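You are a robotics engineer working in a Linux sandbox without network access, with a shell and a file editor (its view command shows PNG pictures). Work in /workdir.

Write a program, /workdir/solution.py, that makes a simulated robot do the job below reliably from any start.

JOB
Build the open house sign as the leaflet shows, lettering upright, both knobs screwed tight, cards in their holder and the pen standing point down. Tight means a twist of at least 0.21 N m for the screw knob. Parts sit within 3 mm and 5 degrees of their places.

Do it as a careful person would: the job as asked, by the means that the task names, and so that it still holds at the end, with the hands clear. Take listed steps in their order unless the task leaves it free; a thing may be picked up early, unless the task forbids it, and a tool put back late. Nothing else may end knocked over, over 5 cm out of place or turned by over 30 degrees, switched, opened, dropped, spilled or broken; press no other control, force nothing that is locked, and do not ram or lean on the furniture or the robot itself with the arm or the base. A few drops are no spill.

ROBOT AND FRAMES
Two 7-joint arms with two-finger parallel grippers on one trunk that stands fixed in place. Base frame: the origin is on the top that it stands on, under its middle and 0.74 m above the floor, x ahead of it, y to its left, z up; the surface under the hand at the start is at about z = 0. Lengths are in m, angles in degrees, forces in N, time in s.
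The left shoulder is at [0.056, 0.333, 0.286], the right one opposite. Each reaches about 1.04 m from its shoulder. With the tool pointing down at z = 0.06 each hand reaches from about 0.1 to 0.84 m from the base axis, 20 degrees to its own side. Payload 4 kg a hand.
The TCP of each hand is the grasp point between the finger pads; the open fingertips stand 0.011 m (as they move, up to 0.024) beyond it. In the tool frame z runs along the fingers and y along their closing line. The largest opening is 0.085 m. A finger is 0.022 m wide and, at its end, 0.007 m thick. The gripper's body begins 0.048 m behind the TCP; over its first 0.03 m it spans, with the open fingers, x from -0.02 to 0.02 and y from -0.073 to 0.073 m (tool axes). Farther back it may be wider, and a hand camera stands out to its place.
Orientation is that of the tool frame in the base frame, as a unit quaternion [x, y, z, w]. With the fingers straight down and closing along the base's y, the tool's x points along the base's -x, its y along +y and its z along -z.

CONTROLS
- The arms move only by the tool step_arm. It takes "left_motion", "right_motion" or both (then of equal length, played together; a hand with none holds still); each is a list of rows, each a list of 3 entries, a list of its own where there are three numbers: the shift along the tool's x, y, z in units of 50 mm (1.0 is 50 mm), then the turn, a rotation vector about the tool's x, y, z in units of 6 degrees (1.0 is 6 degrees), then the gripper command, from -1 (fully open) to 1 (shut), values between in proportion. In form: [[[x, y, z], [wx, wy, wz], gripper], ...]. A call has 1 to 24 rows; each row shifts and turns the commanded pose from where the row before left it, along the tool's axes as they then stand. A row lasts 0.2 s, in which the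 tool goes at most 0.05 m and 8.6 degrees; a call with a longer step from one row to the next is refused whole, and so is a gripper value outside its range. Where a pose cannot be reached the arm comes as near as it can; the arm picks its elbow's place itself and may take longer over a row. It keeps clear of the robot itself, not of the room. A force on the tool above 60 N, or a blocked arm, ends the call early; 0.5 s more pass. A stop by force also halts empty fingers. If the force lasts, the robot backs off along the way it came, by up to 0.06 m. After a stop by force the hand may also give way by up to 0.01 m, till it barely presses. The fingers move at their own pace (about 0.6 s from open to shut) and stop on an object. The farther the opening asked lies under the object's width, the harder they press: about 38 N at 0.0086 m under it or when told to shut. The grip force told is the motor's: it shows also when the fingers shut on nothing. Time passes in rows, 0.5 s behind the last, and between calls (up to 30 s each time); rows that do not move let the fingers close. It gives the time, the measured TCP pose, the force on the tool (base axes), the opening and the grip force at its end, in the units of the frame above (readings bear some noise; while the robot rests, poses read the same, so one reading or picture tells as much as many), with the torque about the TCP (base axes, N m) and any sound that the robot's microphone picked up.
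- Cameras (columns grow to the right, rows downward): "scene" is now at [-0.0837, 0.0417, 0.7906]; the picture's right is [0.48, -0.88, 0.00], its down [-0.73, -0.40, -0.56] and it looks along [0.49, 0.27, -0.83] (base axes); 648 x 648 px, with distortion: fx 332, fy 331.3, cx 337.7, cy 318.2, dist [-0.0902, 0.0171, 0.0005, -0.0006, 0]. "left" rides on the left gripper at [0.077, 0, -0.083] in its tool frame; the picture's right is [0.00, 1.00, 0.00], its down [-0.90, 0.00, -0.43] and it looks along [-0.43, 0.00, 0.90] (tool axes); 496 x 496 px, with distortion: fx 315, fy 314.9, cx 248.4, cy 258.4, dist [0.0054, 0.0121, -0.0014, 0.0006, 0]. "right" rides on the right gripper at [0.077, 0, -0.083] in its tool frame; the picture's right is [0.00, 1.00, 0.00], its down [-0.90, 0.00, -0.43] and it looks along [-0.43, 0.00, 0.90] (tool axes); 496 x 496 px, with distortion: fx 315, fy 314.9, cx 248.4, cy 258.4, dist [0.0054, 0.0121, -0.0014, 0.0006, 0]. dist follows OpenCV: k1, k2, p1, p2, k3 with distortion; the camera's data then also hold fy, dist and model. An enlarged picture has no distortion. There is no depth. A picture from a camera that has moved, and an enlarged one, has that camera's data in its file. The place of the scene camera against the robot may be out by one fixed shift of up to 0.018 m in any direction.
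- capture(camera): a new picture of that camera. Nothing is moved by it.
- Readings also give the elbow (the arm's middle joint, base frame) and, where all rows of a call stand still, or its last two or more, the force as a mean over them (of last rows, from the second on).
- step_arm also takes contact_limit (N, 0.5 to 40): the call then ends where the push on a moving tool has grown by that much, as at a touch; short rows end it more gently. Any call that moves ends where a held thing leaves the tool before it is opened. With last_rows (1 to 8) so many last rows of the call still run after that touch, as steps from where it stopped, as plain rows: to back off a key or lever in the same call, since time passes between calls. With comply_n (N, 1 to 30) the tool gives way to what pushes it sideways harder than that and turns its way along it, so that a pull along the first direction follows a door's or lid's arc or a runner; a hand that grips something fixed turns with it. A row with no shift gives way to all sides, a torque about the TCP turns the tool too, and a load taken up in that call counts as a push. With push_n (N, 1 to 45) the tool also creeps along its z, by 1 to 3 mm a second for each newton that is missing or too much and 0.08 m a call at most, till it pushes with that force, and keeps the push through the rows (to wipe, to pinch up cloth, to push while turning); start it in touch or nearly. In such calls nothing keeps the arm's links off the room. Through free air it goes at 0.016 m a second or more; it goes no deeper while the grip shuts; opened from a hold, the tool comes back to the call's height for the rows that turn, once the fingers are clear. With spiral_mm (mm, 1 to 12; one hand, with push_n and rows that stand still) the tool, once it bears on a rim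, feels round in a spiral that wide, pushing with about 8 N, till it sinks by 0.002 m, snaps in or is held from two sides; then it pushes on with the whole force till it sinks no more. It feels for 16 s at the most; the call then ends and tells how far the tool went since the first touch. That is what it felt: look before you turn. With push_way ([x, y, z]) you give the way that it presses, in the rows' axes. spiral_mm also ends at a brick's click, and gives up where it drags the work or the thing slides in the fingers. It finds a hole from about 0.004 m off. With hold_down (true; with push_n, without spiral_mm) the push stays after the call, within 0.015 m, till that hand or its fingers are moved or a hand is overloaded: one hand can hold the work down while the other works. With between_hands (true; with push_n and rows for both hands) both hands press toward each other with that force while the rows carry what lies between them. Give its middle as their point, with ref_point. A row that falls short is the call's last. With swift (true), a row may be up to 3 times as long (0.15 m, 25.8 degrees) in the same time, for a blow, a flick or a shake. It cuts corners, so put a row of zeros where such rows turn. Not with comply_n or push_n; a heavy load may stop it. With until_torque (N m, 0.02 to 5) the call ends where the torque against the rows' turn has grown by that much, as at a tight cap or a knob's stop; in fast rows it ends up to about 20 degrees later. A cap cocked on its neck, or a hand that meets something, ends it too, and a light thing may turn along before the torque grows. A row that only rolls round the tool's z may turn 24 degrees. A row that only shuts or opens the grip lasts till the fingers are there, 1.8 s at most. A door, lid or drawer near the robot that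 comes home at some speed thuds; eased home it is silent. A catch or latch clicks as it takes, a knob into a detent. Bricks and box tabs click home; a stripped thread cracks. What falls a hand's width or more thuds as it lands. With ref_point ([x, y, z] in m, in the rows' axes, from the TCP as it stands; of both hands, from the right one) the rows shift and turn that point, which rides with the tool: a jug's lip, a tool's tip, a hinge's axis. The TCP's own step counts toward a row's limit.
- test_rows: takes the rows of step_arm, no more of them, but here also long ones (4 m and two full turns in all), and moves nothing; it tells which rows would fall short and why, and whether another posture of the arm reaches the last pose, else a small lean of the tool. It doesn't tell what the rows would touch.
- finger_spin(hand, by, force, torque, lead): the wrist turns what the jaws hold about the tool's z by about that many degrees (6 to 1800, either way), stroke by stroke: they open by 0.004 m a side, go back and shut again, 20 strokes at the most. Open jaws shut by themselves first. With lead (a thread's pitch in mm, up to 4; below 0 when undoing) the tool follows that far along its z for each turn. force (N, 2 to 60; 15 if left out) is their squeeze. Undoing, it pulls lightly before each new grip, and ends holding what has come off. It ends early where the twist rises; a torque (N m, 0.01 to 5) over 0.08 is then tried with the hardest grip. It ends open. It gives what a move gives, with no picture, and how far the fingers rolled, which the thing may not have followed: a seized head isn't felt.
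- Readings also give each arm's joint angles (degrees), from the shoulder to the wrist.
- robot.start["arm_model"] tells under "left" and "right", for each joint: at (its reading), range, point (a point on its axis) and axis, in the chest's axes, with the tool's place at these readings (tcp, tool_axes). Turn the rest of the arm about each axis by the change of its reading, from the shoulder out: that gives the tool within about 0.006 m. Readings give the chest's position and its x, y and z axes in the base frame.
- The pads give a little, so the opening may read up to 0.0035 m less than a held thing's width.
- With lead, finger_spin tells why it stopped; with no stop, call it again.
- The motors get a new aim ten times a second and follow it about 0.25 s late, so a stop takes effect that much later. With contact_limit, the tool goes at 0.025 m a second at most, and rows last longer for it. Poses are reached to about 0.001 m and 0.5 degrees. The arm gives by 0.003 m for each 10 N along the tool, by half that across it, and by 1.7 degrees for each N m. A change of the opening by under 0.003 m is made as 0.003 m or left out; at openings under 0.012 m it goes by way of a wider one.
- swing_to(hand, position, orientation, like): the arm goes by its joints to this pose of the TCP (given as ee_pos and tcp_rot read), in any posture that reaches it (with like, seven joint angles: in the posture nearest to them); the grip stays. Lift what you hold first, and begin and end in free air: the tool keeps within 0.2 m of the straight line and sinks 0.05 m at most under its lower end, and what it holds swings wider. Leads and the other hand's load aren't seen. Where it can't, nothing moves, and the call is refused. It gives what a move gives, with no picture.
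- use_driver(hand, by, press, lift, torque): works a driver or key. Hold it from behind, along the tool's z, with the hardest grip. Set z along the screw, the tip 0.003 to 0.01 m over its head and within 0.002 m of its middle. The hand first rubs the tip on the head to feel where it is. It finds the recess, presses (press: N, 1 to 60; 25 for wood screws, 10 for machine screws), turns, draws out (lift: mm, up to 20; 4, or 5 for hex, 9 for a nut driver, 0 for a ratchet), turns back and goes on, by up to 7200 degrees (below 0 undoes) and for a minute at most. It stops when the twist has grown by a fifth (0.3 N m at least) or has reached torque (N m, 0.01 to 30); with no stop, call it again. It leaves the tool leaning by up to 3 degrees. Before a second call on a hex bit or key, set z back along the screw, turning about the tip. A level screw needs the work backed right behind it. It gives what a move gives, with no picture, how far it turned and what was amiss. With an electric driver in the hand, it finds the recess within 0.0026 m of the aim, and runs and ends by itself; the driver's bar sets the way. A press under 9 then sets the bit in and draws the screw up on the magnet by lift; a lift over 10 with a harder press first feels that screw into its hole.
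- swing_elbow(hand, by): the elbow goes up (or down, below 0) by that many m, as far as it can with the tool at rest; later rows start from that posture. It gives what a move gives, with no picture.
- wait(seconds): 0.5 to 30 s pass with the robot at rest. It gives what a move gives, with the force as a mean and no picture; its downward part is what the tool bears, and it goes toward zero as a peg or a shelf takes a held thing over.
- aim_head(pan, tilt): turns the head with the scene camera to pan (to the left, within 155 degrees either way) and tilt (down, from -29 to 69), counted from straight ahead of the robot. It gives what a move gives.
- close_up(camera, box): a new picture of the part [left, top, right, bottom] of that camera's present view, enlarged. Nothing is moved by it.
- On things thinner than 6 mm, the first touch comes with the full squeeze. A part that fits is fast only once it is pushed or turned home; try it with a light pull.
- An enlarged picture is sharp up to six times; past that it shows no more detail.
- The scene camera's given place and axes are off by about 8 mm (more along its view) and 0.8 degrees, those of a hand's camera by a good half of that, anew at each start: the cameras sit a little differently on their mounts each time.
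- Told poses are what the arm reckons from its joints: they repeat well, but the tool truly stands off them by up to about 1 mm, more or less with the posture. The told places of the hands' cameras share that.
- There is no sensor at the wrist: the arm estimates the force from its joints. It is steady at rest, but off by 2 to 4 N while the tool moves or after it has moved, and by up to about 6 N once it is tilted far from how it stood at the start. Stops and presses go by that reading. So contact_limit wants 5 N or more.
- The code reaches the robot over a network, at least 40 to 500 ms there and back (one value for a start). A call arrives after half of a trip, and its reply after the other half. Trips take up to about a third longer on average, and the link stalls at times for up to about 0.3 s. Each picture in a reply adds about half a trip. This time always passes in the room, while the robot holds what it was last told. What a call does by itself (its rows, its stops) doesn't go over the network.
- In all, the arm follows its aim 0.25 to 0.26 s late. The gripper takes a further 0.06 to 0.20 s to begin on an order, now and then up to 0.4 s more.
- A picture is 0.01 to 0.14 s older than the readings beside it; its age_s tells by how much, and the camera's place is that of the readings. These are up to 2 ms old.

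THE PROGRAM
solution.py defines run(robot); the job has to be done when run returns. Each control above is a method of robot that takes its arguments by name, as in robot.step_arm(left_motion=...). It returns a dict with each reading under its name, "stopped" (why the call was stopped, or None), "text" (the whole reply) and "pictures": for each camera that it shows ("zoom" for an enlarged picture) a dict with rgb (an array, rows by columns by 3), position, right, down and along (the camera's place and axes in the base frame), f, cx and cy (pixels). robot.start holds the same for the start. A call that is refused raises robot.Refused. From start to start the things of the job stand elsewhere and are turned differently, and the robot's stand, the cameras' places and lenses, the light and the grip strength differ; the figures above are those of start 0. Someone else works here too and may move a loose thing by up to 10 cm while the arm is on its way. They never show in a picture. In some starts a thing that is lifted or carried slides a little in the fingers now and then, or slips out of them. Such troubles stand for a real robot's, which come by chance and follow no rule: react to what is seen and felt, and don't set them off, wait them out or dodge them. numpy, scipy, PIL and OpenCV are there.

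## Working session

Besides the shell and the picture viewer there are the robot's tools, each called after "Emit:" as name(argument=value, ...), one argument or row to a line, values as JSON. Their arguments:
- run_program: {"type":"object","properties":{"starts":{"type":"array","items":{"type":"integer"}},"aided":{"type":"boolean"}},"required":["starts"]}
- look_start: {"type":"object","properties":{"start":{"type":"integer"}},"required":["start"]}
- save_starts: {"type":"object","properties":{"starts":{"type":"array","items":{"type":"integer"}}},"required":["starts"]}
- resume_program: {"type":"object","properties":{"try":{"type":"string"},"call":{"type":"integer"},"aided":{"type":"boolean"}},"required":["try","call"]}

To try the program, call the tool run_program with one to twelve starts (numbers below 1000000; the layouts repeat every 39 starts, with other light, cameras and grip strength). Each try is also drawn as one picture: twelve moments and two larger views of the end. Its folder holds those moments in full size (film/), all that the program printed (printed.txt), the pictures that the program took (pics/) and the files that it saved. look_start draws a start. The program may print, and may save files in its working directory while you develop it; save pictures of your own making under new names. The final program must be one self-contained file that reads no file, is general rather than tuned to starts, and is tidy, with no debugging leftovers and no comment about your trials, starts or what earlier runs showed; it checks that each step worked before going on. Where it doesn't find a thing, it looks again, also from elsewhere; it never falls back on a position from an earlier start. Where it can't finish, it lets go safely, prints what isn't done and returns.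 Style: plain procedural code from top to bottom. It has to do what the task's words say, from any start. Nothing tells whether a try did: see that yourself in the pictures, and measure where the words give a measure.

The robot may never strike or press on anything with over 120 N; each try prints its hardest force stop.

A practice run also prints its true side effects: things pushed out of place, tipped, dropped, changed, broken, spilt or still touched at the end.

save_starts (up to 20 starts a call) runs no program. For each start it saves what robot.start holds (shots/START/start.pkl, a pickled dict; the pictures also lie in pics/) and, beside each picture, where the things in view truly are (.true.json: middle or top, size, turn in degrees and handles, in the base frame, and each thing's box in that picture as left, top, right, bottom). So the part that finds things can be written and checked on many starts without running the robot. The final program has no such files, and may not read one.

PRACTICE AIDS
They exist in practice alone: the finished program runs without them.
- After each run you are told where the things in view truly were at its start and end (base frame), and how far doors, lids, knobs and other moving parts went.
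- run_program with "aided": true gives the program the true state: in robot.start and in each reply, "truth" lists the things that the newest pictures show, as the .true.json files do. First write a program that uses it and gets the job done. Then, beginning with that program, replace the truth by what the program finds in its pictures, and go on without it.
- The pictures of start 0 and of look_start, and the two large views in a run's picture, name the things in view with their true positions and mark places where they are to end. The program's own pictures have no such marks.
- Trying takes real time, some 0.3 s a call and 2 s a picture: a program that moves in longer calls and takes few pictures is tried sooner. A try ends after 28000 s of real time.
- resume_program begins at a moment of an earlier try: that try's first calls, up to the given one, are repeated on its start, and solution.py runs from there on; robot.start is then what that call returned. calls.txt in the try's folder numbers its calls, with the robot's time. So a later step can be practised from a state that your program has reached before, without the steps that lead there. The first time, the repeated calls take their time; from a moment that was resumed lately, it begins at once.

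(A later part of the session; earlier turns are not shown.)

```bash
cd /workdir && cat src/d_parts.py && cat src/c_arm.py
```

```text
# ---------------------------------------------------------------- the parts of the kit
# Each part's frame has z up and y along the sign, as the part stands in the finished sign.

MAT_TOP, ROOM_ROUND_MAT = 0.008, 0.225
POST_X, POST_Y, POST_HEIGHT, STUD_TOP = 0.035, 0.098, 0.148, 0.167
RECESS, PEN_HOLE = (-0.03, 0.04, -0.007), (-0.03, -0.075, -0.018)
KNOB_SHAPE = [(0.0109, 0), (0.0109, 0.0124), (0.0147, 0.016), (0.0147, 0.028), (0.0102, 0.0344), (0.005, 0.0369)]
PEN_SHAPE = [(0.0035, 0), (0.0055, 0.003), (0.0055, 0.028), (0.0055, 0.12), (0.004, 0.128)]
UPRIGHT, ON_FACE, ON_END = [np.eye(4)], [turn(Y, 90)], [turn(X, 90)]
HALF_TURNS = [np.eye(4), turn(Z, 180)]
ALL_ROUND = [turn(Z, a) for a in range(0, 360, 15)]
SKEWS = [0, 7, -7, 15, -15, 24, -24, 34, -34, 45, -45]
BLOCK_SKEWS = [(a, 0, 0.0007 * abs(a), 0.035 - 0.0005 * abs(a) if a else 1) for a in SKEWS]


def grid(*axes):
    return np.stack(np.meshgrid(*axes, indexing='ij'), -1).reshape(-1, len(axes))


def steps(first, last, step):
    return np.linspace(first, last, int(np.ceil((last - first) / step - 1e-6)) + 1)


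def skeleton(solids, spacing):
    """Points along the edges of solids."""
    points = []
    for S, half in solids:
        inner = grid(*(steps(-h, h, spacing) for h in half))
        points.append(apply(S, inner[(np.abs(inner) > half - 1e-9).sum(1) >= 2]))
    return np.vstack(points)


def face_points(S, half):
    """Points well within the faces of a solid."""
    shares = grid(*[[-1, -0.7, -0.25, 0.25, 0.7, 1]] * 3)
    return apply(S, shares[(np.abs(shares) == 1).sum(1) == 1] * half)


def ways_to_grip(lo, hi, axis, points, leans, enough, seats=((0, 0, 0),)):
    """Tool poses that close across one axis of the box lo..hi, with one of its points at one of the tool's seats.

    Gives the poses, their widths, and their pad areas on the box as a share of what is enough."""
    lo, hi, across = np.array(lo), np.array(hi), np.eye(3)[axis]
    way = -Z if axis < 2 else X
    square = frame(R=np.c_[np.cross(across, way), across, way])
    attitudes = [turn(across, a) @ square @ flip @ inv(frame(seat)) for a in leans for flip in HALF_TURNS for seat in seats]
    poses = np.array([shifted(T, p + across * ((lo + hi) / 2 - p)) for p in points for T in attitudes])
    width = hi[axis] - lo[axis]
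    pad = grid(steps(-0.01, 0.01, 0.002), [0], fingertip(width) - steps(0.001, 0.037, 0.002))
    spots = pad @ poses[:, :3, :3].transpose(0, 2, 1) + poses[:, None, :3, 3]
    hold = ((spots > lo) & (spots < hi)).all(2).sum(1) * 4e-6 / enough
    return poses[hold > 0.6], np.full((hold > 0.6).sum(), width), hold[hold > 0.6]


def make_kind(colour, hull, edges=None, cores=None, outline=None, grips=(), **more):
    """All that is known of a kind of part.

    hull: boxes that hold it, the main one first; cores: boxes within it; outline: the box that it looks like;
    twins: turns that leave it the same; lookalikes: turns that leave its outline nearly the same;
    lies: how it may be found; rests: how it may be put down; rack: the boxes of the rack that it comes in;
    stands: how it may be put in that rack; bare: spots between its letters that would be on letters upside down;
    groove: rows of spots beside, in and beside it; tenon: spots over that; marks: spots of another colour;
    lumps: its convex pieces; bias: how much upright poses are favoured;
    mouth: the edges by which other parts are lined up with it; sharpness: the share of its edges that can show;
    slides: shifts after which some of its edges lie on others;
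    skews: how far closing fingers may turn and tip it, how much wider they open for that, how far off its middle."""
    hull = [solid(*box) for box in hull]
    kind = dict(colour=colour, hull=hull, middle=hull[0][0][:3, 3], skin=skeleton(hull, 0.016),
                cores=hull if cores is None else [solid(*box) for box in cores],
                outline=solid(*outline) if outline else hull[0],
                edges=np.vstack(edges or [box_edges(S[:3, 3] - half, S[:3, 3] + half) for S, half in hull]),
                twins=UPRIGHT, lookalikes=UPRIGHT, lies=UPRIGHT, rests=[], rack=[], marks=[], lumps=[],
                stands=UPRIGHT, bare=[], groove=[], bias=0.0, sharpness=1.0, skews=[(0, 0, 0, 1)])
    half = kind['outline'][1]
    slides = np.outer(np.arange(0.004, max(0.45 * half.max(), 0.007), 0.004), np.eye(3)[np.argmax(half)])
    kind.update({'mouth': kind['edges'], 'slides': [0 * X, *slides, *-slides], **more})
    kind['paint'] = [(colour, face_points(*kind['outline']))] + kind['marks']
    if grips:
        poses, widths, holds = (np.concatenate(each) for each in zip(*(ways_to_grip(*grip) for grip in grips)))
        fits = clearance(poses, balls_at(widths + 0.007), hull, -1) > 0.002
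        poses, widths, holds = poses[fits], widths[fits], holds[fits]
        sights = (kind['skin'] - (poses @ MOUNT)[:, None, :3, 3]) @ (poses @ MOUNT)[:, :3, :3]
        unseen = (sights[..., 1] < -0.77 * sights[..., 2]).any(1)
        aside = norm((poses[:, :3, 3] + 0.006 * poses[:, :3, 2] - kind['middle'])[:, :2])
        kind.update(grasps=poses, widths=widths, asides=aside,
                    costs=12 * np.maximum(1 - holds, 0) ** 2 + 1.5 * unseen + (aside / 0.035) ** 2)
    return kind


def base_kind():
    body = [-0.065, -0.125, -0.026], [0.065, 0.125, 0]
    holes = [rectangle(POST_X, y, 0.0073, 0.0073) for y in (-POST_Y, POST_Y)]
    holes += [circle(*PEN_HOLE[:2], 0.006), rectangle(*RECESS[:2], 0.014, 0.051)]
    (near, right), _, (far, left), _ = holes[-1]
    cores = [(body[0], [0.065, 0.125, RECESS[2]]), (body[0], [near, 0.125, 0]), (body[0], [0.065, right, 0]),
             ([far, -0.125, -0.026], body[1]), ([-0.065, left, -0.026], body[1])]
    return make_kind('walnut', [body], [box_edges(*body)] + [rim_edges(hole, 0) for hole in holes], cores,
                     lookalikes=HALF_TURNS)


def leaflet_kind():
    kind = make_kind('white', [([-0.001, -0.21, 0], [0.001, 0.21, 0.31])], lies=[turn(Y, 31)])
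    prop = solid([-0.001, -0.21, -0.27], [0.001, 0.21, 0], frame([0, 0, 0.31]) @ turn(Y, -38))
    kind['hull'] = kind['hull'] + [prop]
    kind['skin'] = skeleton(kind['hull'], 0.05)
    return kind


def post_kind():
    body = [-0.01, -0.01, 0], [0.01, 0.01, POST_HEIGHT]
    tenon = [-0.007, -0.007, -0.018], [0.007, 0.007, 0]
    stud = [-0.004, -0.004, POST_HEIGHT], [0.004, 0.004, STUD_TOP]
    box = box_edges(*body)
    notched = (box[:, [1, 2, 4, 5]] == [0.01, POST_HEIGHT] * 2).all(1)
    notch = [(-0.01, 0.01), (-0.005, 0.01), (-0.005, 0.004), (0.005, 0.004), (0.005, 0.01), (0.01, 0.01)]
    edges = np.vstack([
        box[~notched], rim_edges(notch, POST_HEIGHT)[:-1], box_edges([-0.007, -0.007, -0.016], tenon[1]),
        unpainted(lathe_edges([(0.004, POST_HEIGHT), (0.004, STUD_TOP - 0.002), (0.003, STUD_TOP)], [2], 16)),
        [np.r_[x, 0.01, 0, x, 0.01, POST_HEIGHT - 0.01, Y, Y, 0, 0] for x in (-0.0036, 0.0036)]])
    upper, lower = np.outer([0.13, 0.115, 0.1, 0.085], Z), np.outer([0.06, 0.035, 0.012], Z)
    on_tenon = grid([0.01], [-0.003, 0.003], [-0.013, -0.009, -0.005])
    pad_ends = 3.2e-4, np.outer([0.018, 0.021, 0.0235], Z)
    ways = [(upper, range(-90, 91, 15), 5e-4), (upper, [-90, -75, -60, -45, -35, 35, 45, 60, 75, 90], *pad_ends),
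            (lower, [-110, -90, -70, 70, 90, 110], *pad_ends)]
    return make_kind('white', [body, tenon, stud], [edges],
                     [body, ([-0.0028, -0.0028, POST_HEIGHT], [0.0028, 0.0028, STUD_TOP - 0.0005])],
                     ([-0.01, -0.01, -0.016], body[1]), [(*body, axis, *way) for axis in (0, 1) for way in ways],
                     lookalikes=ALL_ROUND[::2] + [T @ turn(X, 180) for T in ALL_ROUND[::6]],
                     lies=[frame(0.002 * Z)] + ON_FACE, rests=ON_FACE,
                     tenon=np.vstack([apply(T, on_tenon) for T in ALL_ROUND[::6]]),
                     groove=[grid([-0.0072, 0, 0.0072], [0.01], steps(0.02, 0.13, 0.01)),
                             grid([-0.0075, 0, 0.0075], [0.007, 0.008, 0.009], [POST_HEIGHT])],
                     stands=ALL_ROUND[::6], mouth=edges[edges[:, [2, 5]].min(1) >= POST_HEIGHT],
                     rack=[solid([-0.014, -0.014, -0.018], [0.014, 0.014, 0])])


def panel_kind(colour, height, sunk, bare):
    """A panel goes in by its faces. One that has fallen flat is taken by its edges and stood on end in its rack."""
    body = [-0.003, -0.093, 0], [0.003, 0.093, height]
    points = grid([0], steps(-0.024, 0.024, 0.006), height + steps(-0.006, 0.015, 0.003))
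    along, steep = steps(-0.072, 0.072, 0.024), np.array([-54, -45, -36, 0, 36, 45, 54])
    grips = [(*body, 0, points, range(-24, 25, 3), 4e-4),
             (*body, 0, grid([0], along, height + np.array([0.002, 0.008, 0.011])), steep, 3e-4),
             (*body, 0, grid([0], along, [-0.002, -0.008, -0.011]), 180 + steep, 3e-4)]
    if height < WIDEST:
        corners = grid([-0.011, 0.011], [0], [fingertip(height)])
        grips.append((*body, 2, grid([-0.001, 0.001], along, [0]), [*steep, *180 + steep], 1.6e-5, corners))
    on_end = [frame([0, y, 0.093]) @ turn(X, tip) @ facing @ frame(-height / 2 * Z)
              for y in (-0.05, 0, 0.05) for tip in (90, -90) for facing in HALF_TURNS]
    front = np.c_[np.full(len(bare), -0.003), np.array(bare) / 1000]
    return make_kind(colour, [body], grips=grips, lies=UPRIGHT + ON_FACE + ON_END, stands=HALF_TURNS + on_end,
                     rests=[turn(Y, 90), turn(Y, -90)], lookalikes=[turn(Y, a) for a in (0, -25, 25, -50, 50)],
                     bare=np.vstack([front, front * [-1, -1, 1]]), rack=[solid([-0.011, -0.1, 0], [0.011, 0.1, sunk])])


def rail_kind():
    body = [-0.011, -0.118, 0], [0.011, 0.118, 0.01]
    holes = [rim_edges(circle(0, y, 0.0049), 0.01) for y in (-POST_Y, POST_Y)]
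    points = grid([0], [-0.09, -0.06, *steps(-0.024, 0.024, 0.006), 0.06, 0.09], steps(0.006, 0.027, 0.003))
    return make_kind('white', [body], [box_edges(*body)] + holes,
                     grips=[(*body, 0, points, range(-24, 1, 6), 2.2e-4)], twins=HALF_TURNS,
                     lies=[frame(0.012 * Z)] + UPRIGHT, rests=UPRIGHT, lookalikes=[np.eye(4), turn(Y, 90)],
                     rack=[solid([-0.021, y - 0.006, -0.012], [0.021, y + 0.006, 0]) for y in (-0.059, 0.059)])


def knob_kind():
    band = [-0.015, -0.0025, 0.0155], [0.015, 0.0025, 0.0285]
    seats = grid([-0.005, 0, 0.005], [0], [0.005, 0.009, 0.013, 0.017])
    rings = [np.c_[circle(0, 0, r, 12), np.full(12, z)] for r, z in KNOB_SHAPE]
    return make_kind('brass', [([-0.015, -0.015, 0], [0.015, 0.015, 0.0373])], [lathe_edges(KNOB_SHAPE, [0])],
                     [([-0.0075, -0.0075, 0], [0.0075, 0.0075, 0.034]), ([-0.01, -0.01, 0.016], [0.01, 0.01, 0.028])],
                     ([-0.0105, -0.0105, 0.005], [0.0105, 0.0105, 0.033]),
                     [(*band, 0, [0.022 * Z], steps(-180, 0, 7.5), 5.5e-5, seats),
                      ([-0.004, -0.004, 0], [0.004, 0.004, 0.037], 2, [0 * Z], [0], 9e-5, seats)],
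                     twins=ALL_ROUND, rests=UPRIGHT + ON_END, sharpness=0.75,
                     lumps=[np.vstack(rings[:2]), np.vstack(rings[1:])],
                     skews=[(a, tip, 0.0001 * np.hypot(a, tip), 1) for tip in (0, 20, -20) for a in SKEWS])


def block_grips(body):
    """Grips by the faces from above or below, and by the upper and lower edge for a block that lies on a face."""
    height, along = body[1][2], steps(-0.048, 0.048, 0.008)
    off_face = np.outer([-1, 1], body[1][0] + np.array([0.004, 0.009, 0.011, 0.013])).ravel()
    return [(*body, 0, grid([0], along, steps(height - 0.021, height + 0.009, 0.005)), steps(-75, 0, 7.5), 3.5e-4),
            (*body, 0, grid([0], along[::2], [-0.003, 0.005]), [-150, -135, -120], 3.5e-4),
            (*body, 2, grid(off_face, along, [0]), [-45, -30, 0, 30, 45, 135, 150, 180, 210, 225], 1.7e-4)]


def holder_kind():
    body = [-0.013, -0.05, 0], [0.013, 0.05, 0.028]
    return make_kind('black', [body], [box_edges(*body), rim_edges(rectangle(0, 0, 0.0081, 0.046), 0.028)],
                     grips=block_grips(body), bias=0.1, skews=BLOCK_SKEWS, twins=HALF_TURNS,
                     slides=grid([0, -0.005, 0.005], [0, -0.005, 0.005], [0]), sharpness=0.9,
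                     lies=UPRIGHT + ON_END, rests=UPRIGHT + ON_END,
                     lookalikes=[turn(Y, a) for a in (0, -12, 12, -25, 25, 90, 180, 270)])


def cards_kind():
    body = [-0.007, -0.0445, 0], [0.007, 0.0445, 0.051]
    stripe = [np.r_[side * 0.007, -0.0445, 0.047, side * 0.007, 0.0445, 0.047, side * X, side * X, 0, 0]
              for side in (-1, 1)]
    return make_kind('white or teal', [body], [box_edges(*body), stripe], grips=block_grips(body), twins=HALF_TURNS,
                     skews=BLOCK_SKEWS, lies=UPRIGHT + ON_FACE + ON_END, rests=UPRIGHT + ON_FACE + ON_END,
                     lookalikes=[np.eye(4), turn(Y, 10), turn(Y, -10), turn(X, 180)],
                     marks=[('teal', grid([-0.007, 0.007], steps(-0.04, 0.04, 0.01), [0.049]))])


def pen_kind():
    barrel = [-0.0055, -0.002, 0.03], [0.0055, 0.002, 0.118]
    return make_kind('teal', [([-0.0055, -0.0055, 0], [0.0055, 0.0055, 0.128])],
                     [unpainted(lathe_edges(PEN_SHAPE[:3], [], 24)), lathe_edges(PEN_SHAPE[2:], [2], 24)],
                     [([-0.0038, -0.0038, 0.003], [0.0038, 0.0038, 0.12])],
                     ([-0.004, -0.004, 0.028], [0.004, 0.004, 0.126]),
                     [(*barrel, 0, grid([0], [0], [0.095, 0.11]), steps(-90, 0, 7.5), 9e-5,
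                       grid([0], [0], [0.006, 0.014])),
                      (*barrel, 0, grid([0], [0], [0.065, 0.08, 0.095]), [-90, -55, -45, -35], 4e-5,
                       grid([-0.008, 0, 0.008], [0], [0.0205, 0.022]))],
                     twins=ALL_ROUND, lies=UPRIGHT + ON_END, rests=ON_END, lookalikes=[np.eye(4), turn(X, 180)],
                     rack=[solid([-0.012, -0.012, 0], [0.012, 0.012, 0.022])])


def make_kit():
    """The things of the job, in the order in which they are looked for."""
    post, knob = post_kind(), knob_kind()
    red = panel_kind('red', 0.086, 0.03, [(-62, 60), (-61, 43), (-43, 43), (5, 59)])
    green = panel_kind('green', 0.03, 0.013, [(-49, 20), (-40, 9), (-4, 15), (-3, 10), (-3, 20), (29, 9), (60, 11)])
    blue = panel_kind('blue', 0.03, 0.013, [(-58, 18), (-54, 10), (-39, 10), (-27, 15), (-24, 20), (-9, 11), (-9, 16)])
    return {'mat': make_kind('grey', [([-0.14, -0.36, 0], [0.14, 0.36, MAT_TOP])]), 'base': base_kind(),
            'leaflet': leaflet_kind(), 'red panel': red, 'green strip': green, 'blue strip': blue,
            'pen': pen_kind(), 'rail': rail_kind(), 'first post': post, 'second post': post,
            'first knob': knob, 'second knob': knob, 'holder': holder_kind(), 'cards': cards_kind()}

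# ---------------------------------------------------------------- the arm's shape and reach

SHOULDER = np.array([0.06, 0.33, 0.286])
UPPER_ARM, FOREARM, HAND, SIDESTEP = 0.4208, 0.3143, 0.3095, 0.0246
JOINT_LOW = np.array([-150, -60, 10, -105, 8, -165])
JOINT_HIGH = np.array([100, 100, 144.5, 105, 112, 165])
DOWN = turn(Y, 180)
MOUNT = frame([0.077, 0, -0.0827]) @ turn(Z, 90) @ turn(X, -25.5)
WIDEST = 0.0853
# the left arm's foot with the room that the robot keeps round it, and the head's mast
ROBOT_BODY = [solid([-0.0152, -0.0568, 0], [0.0152, 0.0568, 0.34], frame([0.0615, 0.332, 0]) @ turn(Z, a))
              for a in range(0, 180, 30)] + [solid([-0.05, -0.045, 0], [0.06, 0.045, 0.9])]
RIGHT_ARM = [solid([0, -0.6, 0], [0.22, -0.27, 0.8]), solid([0, -0.6, 0.38], [0.6, -0.42, 0.8])]


def fingertip(width):
    """How far the fingers end beyond the TCP."""
    return np.sqrt(0.0575 ** 2 - (width / 2 - 0.0057) ** 2) - 0.033


def chain(a, b, count, xs, radius):
    """Balls along a finger's link from a to b (both given as y, z)."""
    return [(x, y, z, radius) for y, z in np.linspace(a, b, count) for x in xs]


def hand_balls(width):
    """The gripper, its camera and the wrist as balls (x, y, z, radius) in the tool's frame."""
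    w, tip = width / 2, fingertip(width)
    crank = 0.8 * (1 - width / WIDEST)
    knuckle = (0.0306 + 0.0317 * np.cos(crank - 0.12), -0.0835 + 0.0317 * np.sin(crank - 0.12))
    joint = (w + 0.0257, tip - 0.052)
    finger = (chain((w, tip), (w + 0.0065, tip), 2, (-0.011, 0, 0.011), 0)
              + chain((w + 0.0033, tip - 0.007), (w + 0.0033, tip - 0.034), 4, (-0.0077, 0.0077), 0.0033)
              + chain((w + 0.008, tip - 0.011), (w + 0.008, tip - 0.035), 3, (-0.003, 0.003), 0.005)
              + chain((w + 0.016, tip - 0.044), joint, 2, (0,), 0.008)
              + chain(joint, knuckle, 5, (0,), 0.0075)
              + chain((0.046, -0.08), (0.046, -0.08), 1, (0,), 0.012)
              + chain((w + 0.0085, tip - 0.0445), (0.0132, -0.0775), 3, (-0.0135, 0.0135), 0.006))
    side = finger + [(-0.015, 0.022, -0.08, 0.016), (0.015, 0.022, -0.08, 0.016), (0.058, 0.025, -0.175, 0.025)]
    middle = ([(0, 0, -0.1, 0.038), (0.083, 0, -0.097, 0.021), (0.055, 0, -0.112, 0.014),
               (-0.04, 0, -0.105, 0.02), (-0.04, 0, -0.128, 0.02)]
              + [(0, 0, z, 0.046) for z in (-0.135, -0.17, -0.21, -0.25)] + [(0, 0, -HAND, 0.06)])
    return np.vstack([side, np.array(side) * [1, -1, 1, 1], middle])


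HAND_BALLS = np.array([hand_balls(mm / 1000) for mm in range(86)], np.float32)


def balls_at(width):
    return HAND_BALLS[np.clip(np.round(np.asarray(width) * 1000).astype(int), 0, 85)]


def clearance(tools, balls, solids, floor=0.0):
    """The least gap (up to 0.04 m) between the balls and the table or the solids, for each pose of the tool."""
    tools = tools.astype(np.float32)
    centres = balls[..., :3].astype(np.float32) @ tools[:, :3, :3].transpose(0, 2, 1) + tools[:, None, :3, 3]
    radii = np.broadcast_to(balls[..., 3], centres.shape[:2])
    least = np.minimum((centres[..., 2] - radii).min(1) - floor, 0.04)
    lo, hi = centres.min(0) - radii[0, :, None] - 0.04, centres.max(0) + radii[0, :, None] + 0.04
    for S, half in solids:
        span = np.abs(S[:3, :3]) @ half
        near = ((lo < S[:3, 3] + span) & (hi > S[:3, 3] - span)).all(1)
        if near.any():
            q = np.abs((centres[:, near] - np.float32(S[:3, 3])) @ np.float32(S[:3, :3])) - np.float32(half)
            outside = np.maximum(q, 0)
            gaps = np.sqrt(np.einsum('nki,nki->nk', outside, outside)) - radii[:, near]
            least = np.minimum(least, np.where(gaps > 0, gaps, -1).min(1))
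    return least


def turns(axis, degrees):
    return Rotation.from_rotvec(np.radians(degrees)[:, None] * axis).as_matrix()


def joints_for(tools):
    """Angles of joints 1, 2, 4, 5, 6 and 7 for poses of the tool, with the elbow up and joint 3 at zero."""
    x, y, h = (tools[:, :3, 3] - HAND * tools[:, :3, 2] - SHOULDER).T
    r = np.sqrt(np.maximum(x * x + y * y - SIDESTEP ** 2, 1e-6))
    d = np.hypot(r, h)
    lift = np.arccos(np.clip((UPPER_ARM ** 2 + d * d - FOREARM ** 2) / (2 * UPPER_ARM * d), -1, 1))
    bend = np.arccos(np.clip((d * d - UPPER_ARM ** 2 - FOREARM ** 2) / (2 * UPPER_ARM * FOREARM), -1, 1))
    j1, j2, j4 = np.degrees([np.arctan2(SIDESTEP, r) - np.arctan2(y, x), np.arctan2(r, h) - lift, bend])
    W = turns(Y, -j2 - j4) @ turns(Z, j1) @ tools[:, :3, :3]
    j5, j6, j7 = np.degrees([np.arctan2(W[:, 1, 2], W[:, 0, 2]), np.arccos(np.clip(W[:, 2, 2], -1, 1)),
                             np.arctan2(-W[:, 2, 1], W[:, 2, 0])])
    return np.c_[j1, j2, j4, j5, j6, j7]


def tools_for(joints):
    j1, j2, j4, j5, j6, j7 = joints.T
    plane = turns(Z, -j1)
    upper, fore = plane @ turns(Y, j2), plane @ turns(Y, j2 + j4)
    tools = np.tile(np.eye(4), (len(joints), 1, 1))
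    tools[:, :3, :3] = fore @ turns(Z, j5) @ turns(Y, j6) @ turns(Z, j7 + 180)
    tools[:, :3, 3] = (SHOULDER + SIDESTEP * plane[:, :, 1] + UPPER_ARM * upper[:, :, 2] + FOREARM * fore[:, :, 2]
                       + HAND * tools[:, :3, 2])
    return tools


def strain(tools):
    """Zero for poses that the arm reaches with ease, more near its limits, infinite beyond them."""
    joints = joints_for(tools)
    spare = np.minimum(joints - JOINT_LOW, JOINT_HIGH - joints) / [20, 20, 7, 30, 15, 25]
    return np.where(spare.min(1) < 0, np.inf, (np.maximum(1 - spare, 0) ** 2).sum(1))
```

```bash
cd /workdir && cat src/e_move.py && cat lq && cat dev.py
```

```text
# ---------------------------------------------------------------- moving the left arm

# robot, readings, aim (the commanded pose), opening, load (a part's name and its pose in the tool's frame),
# way out (the poses that lead from a tight place into free air)
hand = {}
# by name: kind, pose (None while unknown), the solids of its rack, and how far the work on it has come
things = {}
# solids for whatever else stands on the table
clutter = []


class Trouble(Exception):
    """A step did not work."""


class NoGrip(Trouble):
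    """A part lies where the fingers cannot get at it."""


class NotFound(Trouble):
    """A part was looked for everywhere and not seen."""


def tool_pose(side='left'):
    readings = hand['readings']
    return frame(readings[side + '_ee_pos'], Rotation.from_quat(readings[side + '_tcp_rot']).as_matrix())


def grip_width():
    return hand['readings']['left_grip_width']


def rows_along(start, path, grip, pace=0.04):
    rows = []
    for goal in path:
        shift, spin = goal[:3, 3] - start[:3, 3], offset(inv(start) @ goal)[3:]
        count = int(max(1, np.ceil(norm(shift) / pace), np.ceil(norm(spin) / 7.5)))
        for i in range(count):
            axes = (start @ nudge(np.r_[0, 0, 0, spin * i / count]))[:3, :3]
            rows.append([(axes.T @ shift / count / 0.05).tolist(), (spin / count / 6).tolist(), grip])
        start = goal
    return rows


def grip_command():
    return float(np.clip(1 - 2 * hand['opening'] / WIDEST, -1, 1))


def follow(path, pace=0.04, **options):
    """Takes the tool through the poses. Gives why it was stopped, or None."""
    rows = rows_along(hand['aim'], path, grip_command(), pace)
    for i in range(0, len(rows), 24):
        hand['readings'] = hand['robot'].step_arm(left_motion=rows[i:i + 24], **options)
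        stopped = hand['readings']['stopped']
        if stopped:
            settle()
            hand['aim'] = tool_pose()
            return stopped
    hand['aim'] = path[-1]
    return None


def move(path, **options):
    """Like follow, where the whole way has to be free."""
    stopped = follow(path, **options)
    if stopped:
        raise Trouble('the arm was stopped: ' + stopped)
    miss = offset(inv(path[-1]) @ tool_pose())
    if norm(miss[:3]) > 0.006 or norm(miss[3:]) > 2:
        raise Trouble('the arm fell short of its aim')


def settle():
    hand['readings'] = hand['robot'].wait(seconds=0.5)


def set_opening(width):
    """Opens or shuts the fingers, and gives the opening that they reach."""
    hand['opening'] = min(width, WIDEST)
    follow([hand['aim']])
    return grip_width()


def walls():
    """The table stands in a corner: solids beyond the mat's far side and beyond its left end."""
    if things['mat']['pose'] is None:
        return []
    x, y = body_points('mat')[:, :2].max(0) + ROOM_ROUND_MAT
    return [solid([x + 0.025, -2, 0], [2, 2, 2]), solid([-2, y, 0], [2, 2, 2])]


def obstacles(*leave_out):
    """The solids that the hand has to keep clear of."""
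    return ROBOT_BODY + RIGHT_ARM + walls() + clutter + racks() + hulls(*leave_out)


def carried_balls():
    """The hand with what it holds; if it is empty, with the fingers as they are and as they are about to be."""
    if not hand['load']:
        return np.vstack(balls_at([grip_width(), hand['opening']]))
    name, within = hand['load']
    points = apply(within, things[name]['kind']['skin'])
    return np.vstack([balls_at(grip_width()), np.c_[points, np.full(len(points), 0.001)]])


def raised(T, z):
    return shifted(T, Z * max(z - T[2, 3], 0))


def lifted(T, z):
    """The pose raised toward a height, as far as the wrist can keep the tool's attitude."""
    poses = np.array([raised(T, height) for height in steps(T[2, 3], max(z, T[2, 3]), 0.01)])
    joints = joints_for(poses)
    easy = (joints[:, 4] < 114) & (joints[:, 2] > 8) & (joints[:, 2] < 145) & (np.abs(joints[:, 3]) < 120)
    return poses[max(np.argmin(np.r_[easy, False]) - 1, 0)]


def route(goal):
    """The lowest clear way to a pose: straight up, across by the joints, in an arch if need be, straight down.

    Near its ends it may have less room than in between."""
    start, balls = hand['aim'], carried_balls()
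    solids = obstacles(hand['load'] and hand['load'][0])
    best, best_gap = None, 0.003
    for arch, crest in [(0, 0.5), *grid([12, 24, 36], [0.5, 0.15, 0.85])]:
        for z in steps(min(start[2, 3], goal[2, 3], 0.55), 0.56, 0.015):
            ends = np.array([lifted(start, z), lifted(goal, z)])
            joints = joints_for(ends)
            length = max(np.abs(joints[1] - joints[0]).max() / 2, 100 * norm(ends[1, :3, 3] - ends[0, :3, 3]))
            joints = np.linspace(*joints, 2 + int(length + 2 * arch))
            joints[:, 1] -= np.interp(np.linspace(0, 1, len(joints)), [0, crest, 1], [0, arch, 0])
            across = tools_for(joints)
            from_ends = np.minimum(*[np.arange(len(across))[::way] for way in (1, -1)])
            gap = np.min(clearance(across, balls, solids) / np.clip(0.3 + 0.1 * from_ends, 0, 1))
            if gap > best_gap + 0.0002 * arch and np.allclose(across[[0, -1]], ends, atol=1e-4):
                best, best_gap = [ends[0], *across[3:-2:3], ends[1]], gap
            if best_gap > 0.02:
                return best
        if best is not None and best_gap > 0.02 - 0.0006 * arch:
            break
    if best is None:
        raise Trouble('there is no clear way for the arm')
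    return best


def square_elbow():
    """Brings the elbow back over the arm's line, which keeps the wrist's joints where they were planned."""
    j1, j2, j4, j5, j6, j7 = joints_for(hand['aim'][None])[0].tolist()
    room = clearance(hand['aim'][None], carried_balls(), obstacles(hand['load'] and hand['load'][0]))[0]
    if abs(hand['readings']['left_joint angles'][2]) > 20 and room > 0.02:
        try:
            hand['readings'] = hand['robot'].swing_to(
                hand='left', position=hand['aim'][:3, 3].tolist(), like=[j1, j2, 0, j4, j5, j6, j7],
                orientation=Rotation.from_matrix(hand['aim'][:3, :3]).as_quat().tolist())
        except hand['robot'].Refused:
            pass


def travel(goal):
    path = route(goal)
    if path[0][2, 3] > hand['aim'][2, 3] + 0.002:
        move(path[:1])
    move(path[1:])
    square_elbow()
    if goal[2, 3] < hand['aim'][2, 3] - 0.0001:
        move([goal], pace=0.03)


def park_right_arm():
    """Lifts the right hand, then swings it off to its own side."""
    start, shoulder = tool_pose('right'), SHOULDER * [1, -1, 1]
    swings = np.linspace(0, -25 - heading(start[:3, 3] - shoulder), 9)
    rows = rows_along(start, [about(shoulder, turn(Z, swing)) @ raised(start, 0.42) for swing in swings], -1)
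    for i in range(0, len(rows), 24):
        hand['readings'] = hand['robot'].step_arm(right_motion=rows[i:i + 24])
#!/bin/sh
# lq RUN from to : log without swings, last fit of each call only
awk -v a=$2 -v b=$3 '$1>=a && $1<=b' /workdir/runs/$1/log.txt | grep -v "swing\|stop: step_arm contact" | awk '/ fit /{if(p!="" && k!=$1)print p; p=$0; k=$1; next} {if(p!=""){print p; p=""}; print}' | cut -c1-190

# ================= development hooks
import pickle, time, os, traceback
OUT=open('log.txt','w'); np.set_printoptions(precision=2,suppress=True,linewidth=220)
DEV=dict(calls=0,truth=[],n=0,pics=0)
TRUE={'first post':'grooved post','second post':'grooved post','green strip':'green sign strip','red panel':'red sign panel','blue strip':'blue sign strip','rail':'cap rail','first knob':'screw knob','second knob':'screw knob','holder':'card holder','cards':'business card pack','pen':'guest pen','base':'sign base'}
def say(*a): print('%3d %5.1f'%(DEV['calls'],hand['readings']['t']),*a,file=OUT,flush=True)
def brief(name,pose):
    k=things[name]['kind']; m=apply(pose,k['middle']+([0,0,0.001] if 'post' in name else 0))
    s='(%.4f %.4f %.4f y%.1f t%.1f)'%(*m,heading(pose[:3,1] if abs(pose[2,2])>.8 else pose[:3,2]),angle(pose[:3,2],Z))
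    c=[t for t in DEV['truth'] if t['name']==TRUE.get(name)]
    if c:
        t=min(c,key=lambda t:norm(m-t['centre'])); s+=' err%s T[y%g t%g]'%(((m-t['centre'])*1e3).round(1),t['yaw'],t['tilt'])
    return s
def mm(T): return (offset(T)*[1e3,1e3,1e3,1,1,1]).round(1)
START=int(os.getcwd().split('start')[-1]) if 'start' in os.getcwd() else -1
DROPS=eval(open('/workdir/drops.txt').read()).get(START,{}); SKIP=DROPS.pop('skip',[])
ORDER=[n for n in ORDER if n not in SKIP]
if 'first knob' in SKIP: stand_knobs_up=lambda:None
class Spy:
    def __init__(s,r): s.r=r; s.start=r.start; s.Refused=r.Refused
    def __getattr__(s,k):
        def f(**a):
            if k=='step_arm' and 'left_motion' in a and hand.get('load') and DROPS.get(hand['load'][0]) and not set(a)-{'left_motion'} and a['left_motion'][0][2]==1:
                name=hand['load'][0]; rows=a['left_motion']; todo=DROPS[name]
                if todo[0]>=len(rows): todo[0]-=len(rows)
                else:
                    n=todo.pop(0); g=1-2*min(grip_width()+0.008,WIDEST)/WIDEST; still=[[0,0,0],[0,0,0],g]
                    s.r.step_arm(left_motion=rows[:n]+[[r[0],r[1],g] for r in rows[n:n+2]]+[still]*2); out=s.r.step_arm(left_motion=[[[0,0,0],[0,0,0],1]]); DEV['calls']+=2
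                    say('   TEST DROP',name,out['left_ee_pos'],out['left_grip_width']); return dict(out,stopped='dropped for a test')
            try: out=getattr(s.r,k)(**a)
            except s.r.Refused as e: DEV['calls']+=1; say('REFUSED',k,e); raise
            DEV['calls']+=1
            if out.get('truth'): DEV['truth']=out['truth']
            if k=='close_up': DEV['pics']+=1
            if out.get('stopped'): say('   stop:',k,'contact' if 'as much as was asked' in out['stopped'] else out['stopped'][:110],'F',out.get('left_wrist_force'),'w',out.get('left_grip_width'))
            if k=='finger_spin': say('   spin:',out.get('fingers rolled'),out['left_ee_pos'],out['left_ft_torque'])
            if k.startswith('swing'): say('   swing',hand['readings']['left_joint angles'],'->',out['left_joint angles'])
            snd=[v for kk,v in out.items() if 'sound' in kk or 'heard' in kk]
            if snd: say('   SOUND',snd)
            return out
        return f
def hook(name,after=None,before=None):
    f=globals()[name]
    def g(*a,**k):
        if before: before(*a,**k)
        t=time.process_time()
        try: r=f(*a,**k)
        except Trouble as e:
            if not getattr(e,'said',0): say('TROUBLE in',name,':',e); e.said=1
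            raise
        DEV['dt']=time.process_time()-t
        if after: after(r,*a,**k)
        return r
    globals()[name]=g
_make_view=make_view
VIEWS={}
def make_view(picture,camera,blind):
    v=_make_view(picture,camera,blind); v['id']=DEV['calls']; VIEWS[v['id']]=(camera,[b.astype(np.float32) for b in blind],dict(lenses[camera])); return v
def state():
    return dict(things={n:{k:v for k,v in t.items() if k!='kind'} for n,t in things.items()},clutter=list(clutter),hand={k:v for k,v in hand.items() if k not in('robot','readings')},width=hand['readings']['left_grip_width'],truth=DEV['truth'],call=DEV['calls'],lenses={k:dict(v) for k,v in lenses.items()})
def plain(x):
    if isinstance(x,dict): return {k:plain(v) for k,v in x.items() if k!='go'}
    return [plain(v) for v in x] if isinstance(x,list) else x
REC=[]; DEV['depth']=0
def show_fit(r,name,guesses,views,sigma,reach,axes=None,hosts=()):
    if len(views)<4: say('   fit',name,'pic',views[0]['id'],'n',len(guesses),'sh %.2f p %.2f'%(r['share'],r['paint']),brief(name,r['pose']),'amiss %.2f'%r['amiss'] if hosts else '')
    REC.append(dict(state(),what='fit',name=name,result=r,guesses=guesses,views=[v['id'] for v in views],sigma=sigma,reach=reach,axes=axes,hosts=hosts))
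def bf_after(*a): DEV['depth']=0; show_fit(*a)
hook('best_fit',bf_after,lambda *a:DEV.update(depth=1))
hook('fit_thing',lambda r,name,guess,*a:DEV['depth'] or show_fit(r,name,[guess],*a))
hook('spot',lambda r,name,*a:say('spot',name,r and brief(name,things[name]['pose']),'%.1fs'%DEV['dt']))
hook('calibrate',lambda r,c,v,*a:len(v)==1 or say('calibrate %.2f'%r,c,mm(lenses[c]['error']),brief('base',things['base']['pose']) if things['base']['pose'] is not None else ''))
def tl(T): return '(%.3f %.3f %.3f lean %.0f cam %.0f)'%(*T[:3,3],angle(T[:3,2],-Z),heading(T[:3,0]))
def plan_after(r,name,goals,onward):
    say('plan',name,'cost %.1f'%r['cost'],'tool',tl(r['tool']),'grasp',mm(things[name]['kind']['grasps'][things[name]['grasp'][0]])[:3],'w%.0f'%(r['width']*1e3),'askew'*int(r['askew']),'to',r['place']['pose'][:3,3].round(3).tolist(),'t%.0f'%angle(r['place']['pose'][:3,2],Z),'%.1fs'%DEV['dt'])
hook('plan_move',plan_after,lambda name,goals,onward:REC.append(dict(state(),what='plan',name=name,goals=goals)))
def ml_before(*a): DEV['within']=hand['load'][1]
hook('measure_load',lambda r,*a:say('load moved',mm(hand['load'][1]@inv(DEV['within'])),'host shift',mm(inv(tool_pose())@r@tool_pose()),'w',hand['readings']['left_grip_width']),ml_before)
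hook('lower_into',lambda r,*a:say('lowered short %.1f'%(r*1e3),'feel',a[2]*1e3,'off',((tool_pose()@hand['load'][1])[:2,3]-a[1][:2,3])*1e3,tl(tool_pose()),'F',hand['readings']['left_wrist_force']))
hook('bring',None,lambda name,*a:(say('=== bring',name),REC.append(dict(state(),what='bring',name=name))))
hook('set_opening',lambda r,w:say('grip %.3f -> %.4f'%(w,r),hand['readings']['left_finger_force']))
hook('in_place',lambda r,name,goals:things[name]['moved'] and say('in place' if r else 'NOT IN PLACE',name,mm(inv(min(goals,key=lambda g:norm(g['pose'][:3,3]-things[name]['pose'][:3,3]))['pose'])@things[name]['pose'])))
hook('plan_push',lambda r,name,goals:say('push',name,tl(r[0]),(r[1]-r[0])[:3,3]*1e3,'%.1fs'%DEV['dt']))
hook('check_placed',lambda r,name:things[name]['kind']['groove'] and say('groove',np.round(DEV['gm'][-4:],2)))
hook('groove_match',lambda r,*a:DEV.setdefault('gm',[]).append(r))
for _n in ('take','put','move','route','locate','inspect'): hook(_n)
_run=run
_build=build
def build():
    if not DROPS: return _build()
    failed=False
    for name in ORDER:
        if things[name]['done'] or failed and name not in('holder','cards','pen') or name=='cards' and not things['holder']['done']: continue
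        try: bring(name,goals_for,in_place); things[name]['done']=True
        except Trouble as e:
            say('STOPPED',name,e); failed=True
            if hand['load']: give_up(); follow([lifted(hand['aim'],0.3)],contact_limit=20)
def resume(robot):
    import glob
    d,call=open('/workdir/resume.txt').read().split(); d=glob.glob('/workdir/runs/'+d+'*')[0]
    r=[r for r in pickle.load(open(d+'/rec.pkl','rb'))[0] if r['call']==int(call) and r['what'] in('bring','plan')][0]
    first=pickle.load(open(d+'/first.pkl','rb')); pickle.dump(first,open('first.pkl','wb'))
    kit=make_kit(); things.update({n:dict({'tight':False,'lost':False,'homes':[],'pushes':0}|t,kind=kit[n],doubts=0.0,grasp=[],done=n in ORDER[:ORDER.index(r['name'])] and t['moved']) for n,t in r['things'].items()})
    clutter[:]=r['clutter']; lenses.update(r['lenses']); hand.update({'way out':[]}|r['hand'],robot=robot,readings=robot.start)
    for n in things: note_rack(n); things[n]['goals']=[]; things[n]['homes']=[dict(h,go=shifted) for h in things[n]['homes']]
    robot.start=dict(robot.start,pictures=first); DEV['calls']=int(call)
    try: build()
    except Trouble as e: say('STOPPED',e)
    follow([raised(hand['aim'], 0.38)], contact_limit=20)
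def run(robot):
    try:
        if robot.start['t']>0: resume(Spy(robot))
        else: pickle.dump(robot.start['pictures'],open('first.pkl','wb')); _run(Spy(robot))
    except Exception: traceback.print_exc(file=OUT); OUT.flush(); raise
    finally:
        T={}
        for cam in ('left','scene'):
            for t in robot.capture(camera=cam).get('truth',[]): T[t['name'],tuple(t['centre'])]=t
        pickle.dump(list(T.values()),open('end.pkl','wb'))
        pickle.dump((plain(REC),VIEWS),open('rec.pkl','wb')); say('END cpu %.0f pics %d'%(time.process_time(),DEV['pics']))
_print=print
def print(*a,**k):
    if k: _print(*a,**k)
    else: say('PRINT',*a)
```

```bash
cd /workdir && ./lq 028_start177 515 800 | grep -v " fit " | cut -c1-170 | head -90
```

```text
515 1309.0 in place second knob [  -0.    -1.2    0.1   -0.1   -0.1 -150. ]
515 1309.0 === bring holder
515 1309.0 plan holder cost 4.6 tool (0.250 0.140 0.045 lean 8 cam 37) grasp [ 0. 16. 37.] w26  to [0.265, 0.48, 0.029] t8 0.1s
519 1317.5 plan holder cost 0.4 tool (0.250 0.139 0.045 lean 8 cam 37) grasp [ 0. 16. 37.] w26  to [0.265, 0.48, 0.029] t8 0.1s
523 1324.0 grip 0.000 -> 0.0260 32.8
532 1339.6 load moved [-0.7  0.1  0.7  0.1  1.8 -0. ] host shift [-1.2  0.7 -0.   0.   0.   0. ] w 0.026
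536 1346.8 lowered short 4.6 feel [0. 0. 0.] off [ 0.18 -0.51] (0.261 0.496 0.071 lean 13 cam 88) F [-1.4, -0.4, -2.2]
540 1349.2 load moved [ 0.1 -0.   0.6 -0.   0.7 -0. ] host shift [-1.4  0.5  0.1  0.   0.   0. ] w 0.026
544 1356.4 lowered short 3.3 feel [0. 0. 0.] off [-0.58  0.05] (0.260 0.496 0.070 lean 12 cam 89) F [-2.3, -0.4, -3.2]
548 1359.5 load moved [-0.1  0.1  0.1 -0.  -0.1 -0. ] host shift [-1.2  0.4  0.   0.   0.   0. ] w 0.026
552 1366.5 lowered short 7.3 feel [1.2 0.  0. ] off [0.1  1.09] (0.260 0.497 0.074 lean 13 cam 89) F [-0.5, 0.3, -1.7]
556 1368.8 load moved [-0.3  0.  -0.   0.1  0.5 -0. ] host shift [-1.3  0.5 -0.1  0.   0.   0. ] w 0.026
560 1376.0 lowered short 6.1 feel [-1.2 -0.  -0. ] off [-0.27 -0.62] (0.260 0.495 0.073 lean 13 cam 89) F [-0.5, -0.5, -1.5]
564 1378.4 load moved [ 1.2 -0.2 -0.2  0.1 -3.5 -0.1] host shift [-1.2  0.5 -0.2  0.   0.   0. ] w 0.026
568 1389.2 lowered short 3.7 feel [0.  1.2 0. ] off [ 0.52 -0.18] (0.261 0.495 0.071 lean 11 cam 89) F [-0.6, 0.5, -0.8]
569 1390.4 grip 0.035 -> 0.0348 0.1
573 1393.7 NOT IN PLACE holder [  1.9  -1.1   2.  -12.4  -0.2 178.2]
573 1393.7 plan holder cost 10.4 tool (0.257 0.511 0.067 lean 17 cam 87) grasp [ 0. 32. 37.] w26  to [0.265, 0.48, 0.029] t8 0.0s
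576 1399.8 plan holder cost 6.4 tool (0.257 0.511 0.067 lean 17 cam 87) grasp [ 0. 32. 37.] w26  to [0.265, 0.48, 0.029] t8 0.0s
580 1406.1 grip 0.000 -> 0.0260 33.1
588 1414.0 load moved [ 0.2 -0.  -0.4 -0.   0.4 -0. ] host shift [-0.   0.7  0.3  0.   0.   0. ] w 0.026
595 1422.4 load moved [-0.1 -0.   0.1 -0.  -0.   0. ] host shift [0. 0. 0. 0. 0. 0.] w 0.026
595 1422.4 lowered short 5.4 feel [0. 0. 0.] off [ 0.41 -0.13] (0.261 0.512 0.070 lean 11 cam 89) F [-0.7, -0.3, -2.1]
599 1428.9 load moved [-0.4 -0.1  0.4 -0.1 -0.1 -0. ] host shift [-1.2  0.8 -0.3  0.   0.   0. ] w 0.026
606 1437.5 load moved [ 0.3  0.  -0.5  0.   0.3  0. ] host shift [0. 0. 0. 0. 0. 0.] w 0.026
606 1437.5 lowered short 3.0 feel [0. 0. 0.] off [-0.77  0.23] (0.260 0.511 0.069 lean 11 cam 89) F [-4.1, 0.1, -1.9]
610 1441.0 load moved [-0.5 -0.   0.7 -0.  -0.2  0. ] host shift [-1.2  0.9 -0.3  0.   0.   0. ] w 0.026
617 1449.3 load moved [ 0.5  0.  -0.7  0.   0.2  0. ] host shift [0. 0. 0. 0. 0. 0.] w 0.026
617 1449.3 lowered short 7.3 feel [1.2 0.  0. ] off [0.78 2.53] (0.261 0.513 0.074 lean 11 cam 89) F [-1.3, -0.4, -2.3]
621 1452.8 load moved [-0.4  0.   0.5 -0.1 -0.2  0. ] host shift [-1.3  0.8 -0.2  0.   0.   0. ] w 0.026
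628 1461.5 load moved [ 1.1 -0.  -0.8  0.1  0.  -0.1] host shift [0. 0. 0. 0. 0. 0.] w 0.026
628 1461.5 lowered short 4.7 feel [-1.2 -0.  -0. ] off [-0.49 -0.25] (0.261 0.510 0.071 lean 11 cam 89) F [0.0, -0.1, -1.5]
632 1468.1 load moved [-0.4 -0.   0.5 -0.  -0.2 -0.1] host shift [-1.2  0.5 -0.1  0.   0.   0. ] w 0.026
639 1479.8 load moved [ 0.4  0.1 -0.5  0.  -0.2  0.1] host shift [0. 0. 0. 0. 0. 0.] w 0.026
639 1479.8 lowered short 5.0 feel [0.  1.2 0. ] off [1.37 0.33] (0.262 0.511 0.071 lean 11 cam 89) F [-3.1, -1.3, -1.9]
643 1486.2 load moved [-0.4 -0.   0.5 -0.  -0.1 -0.1] host shift [-1.3  0.7 -0.1  0.   0.   0. ] w 0.026
650 1497.9 load moved [ 1.3  0.1 -0.8  0.1 -2.   0.2] host shift [0. 0. 0. 0. 0. 0.] w 0.026
650 1497.9 lowered short 2.0 feel [-0.  -1.2 -0. ] off [-2.15 -0.39] (0.259 0.510 0.068 lean 11 cam 89) F [-1.8, -1.5, 0.2]
651 1503.1 grip 0.035 -> 0.0348 0.1
664 1526.7 NOT IN PLACE holder [-1.4 -2.4  2.1 -3.7  8.6  0.3]
664 1526.7 plan holder cost 12.3 tool (0.264 0.528 0.064 lean 49 cam 91) grasp [ 0. 48. 37.] w26  to [0.265, 0.48, 0.027] t0 0.0s
668 1542.7 plan holder cost 9.5 tool (0.265 0.528 0.064 lean 49 cam 91) grasp [ 0. 48. 37.] w26  to [0.265, 0.48, 0.027] t0 0.1s
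672 1548.2 grip 0.000 -> 0.0260 33.6
678 1553.3 load moved [-8.3  0.5 -1.5  0.3  0.2 -0.2] host shift [-0.6  0.4 -0.1  0.   0.   0. ] w 0.026
678 1553.3 TROUBLE in put : the holder has slid too far in the fingers
680 1560.5 PRINT the holder has slid too far in the fingers; trying again
686 1572.8 load moved [ 0.8  0.  -1.3  0.1  0.  -0.1] host shift [0. 0. 0. 0. 0. 0.] w 0.026
690 1579.9 lowered short -0.3 feel [0. 0. 0.] off [ 0.35 -0.47] (0.435 0.285 0.109 lean 45 cam 90) F [-1.0, -1.8, -0.3]
691 1581.2 grip 0.035 -> 0.0352 0.0
701 1596.5 NOT IN PLACE holder [ 172.3 -165.4    5.3   89.8    6.2   -6.3]
701 1596.5 plan holder cost 13.7 tool (0.435 0.283 0.106 lean 38 cam 90) grasp [ 0. 48. 32.] w26  to [0.265, 0.48, 0.027] t0 0.0s
708 1607.0 plan holder cost 9.3 tool (0.436 0.287 0.106 lean 38 cam 90) grasp [ 0. 48. 32.] w26  to [0.265, 0.48, 0.027] t0 0.0s
712 1618.4 grip 0.000 -> 0.0260 32.7
720 1632.3 load moved [ 0.5  0.3  0.1  0.3 -0.3  0.4] host shift [-0.7  0.4  0.1  0.   0.   0. ] w 0.026
727 1641.1 load moved [ 0.9 -0.  -0.9  0.   0.5  0.1] host shift [0. 0. 0. 0. 0. 0.] w 0.026
727 1641.1 lowered short 0.9 feel [0. 0. 0.] off [-0.55  0.88] (0.264 0.527 0.061 lean 52 cam 91) F [1.1, -2.1, -1.5]
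728 1643.3 grip 0.035 -> 0.0348 0.0
732 1646.7 NOT IN PLACE holder [ 3.4  0.7  2.   0.2 -9.2 -0.1]
732 1646.7 plan holder cost 12.1 tool (0.257 0.513 0.067 lean 19 cam 88) grasp [ 0. 32. 37.] w26  to [0.265, 0.48, 0.029] t8 0.0s
737 1661.6 plan holder cost 7.9 tool (0.257 0.512 0.067 lean 19 cam 88) grasp [ 0. 32. 37.] w26  to [0.265, 0.48, 0.029] t8 0.0s
741 1668.5 grip 0.000 -> 0.0260 32.8
749 1676.8 load moved [-0.8 -0.  -0.4  0.   0.   0.1] host shift [-0.1  0.3 -0.1  0.   0.   0. ] w 0.026
756 1685.1 load moved [-0.2 -0.   0.2  0.  -0.   0.1] host shift [0. 0. 0. 0. 0. 0.] w 0.026
756 1685.1 lowered short 4.8 feel [0. 0. 0.] off [-0.52  0.32] (0.260 0.513 0.070 lean 11 cam 89) F [0.0, 0.3, -1.9]
760 1688.5 load moved [-0.4 -0.   0.5 -0.1 -0.2  0. ] host shift [-1.1  0.5 -0.4  0.   0.   0. ] w 0.026
767 1697.1 load moved [ 0.3  0.  -0.4  0.   0.2 -0. ] host shift [0. 0. 0. 0. 0. 0.] w 0.026
767 1697.1 lowered short 3.8 feel [0. 0. 0.] off [-0.07  1.01] (0.260 0.513 0.070 lean 11 cam 89) F [-1.7, 0.2, -1.0]
771 1700.5 load moved [-0.4  0.   0.5 -0.  -0.2  0. ] host shift [-1.2  0.5 -0.5  0.   0.   0. ] w 0.026
778 1708.8 load moved [ 0.4  0.  -0.6  0.   0.3 -0.1] host shift [0. 0. 0. 0. 0. 0.] w 0.026
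778 1708.8 lowered short 7.0 feel [1.2 0.  0. ] off [-0.22  1.94] (0.260 0.514 0.073 lean 11 cam 89) F [-1.7, -0.8, -1.8]
782 1712.3 load moved [-0.4 -0.   0.5 -0.  -0.2 -0. ] host shift [-1.1  0.5 -0.4  0.   0.   0. ] w 0.026
789 1720.9 load moved [ 0.5  0.  -0.3  0.  -1.  -0.1] host shift [0. 0. 0. 0. 0. 0.] w 0.026
789 1720.9 lowered short 4.9 feel [-1.2 -0.  -0. ] off [ 0.16 -1.97] (0.260 0.511 0.071 lean 11 cam 89) F [-1.0, -0.7, -2.5]
793 1724.3 load moved [-0.2 -0.   0.3 -0.  -0.1 -0. ] host shift [-1.1  0.4 -0.4  0.   0.   0. ] w 0.026
800 1732.8 load moved [ 0.4 -0.  -0.6 -0.   0.2  0. ] host shift [0. 0. 0. 0. 0. 0.] w 0.026
800 1732.8 lowered short 7.0 feel [0.  1.2 0. ] off [0.41 1.43] (0.261 0.513 0.073 lean 10 cam 89) F [-1.1, -1.6, -2.8]
```

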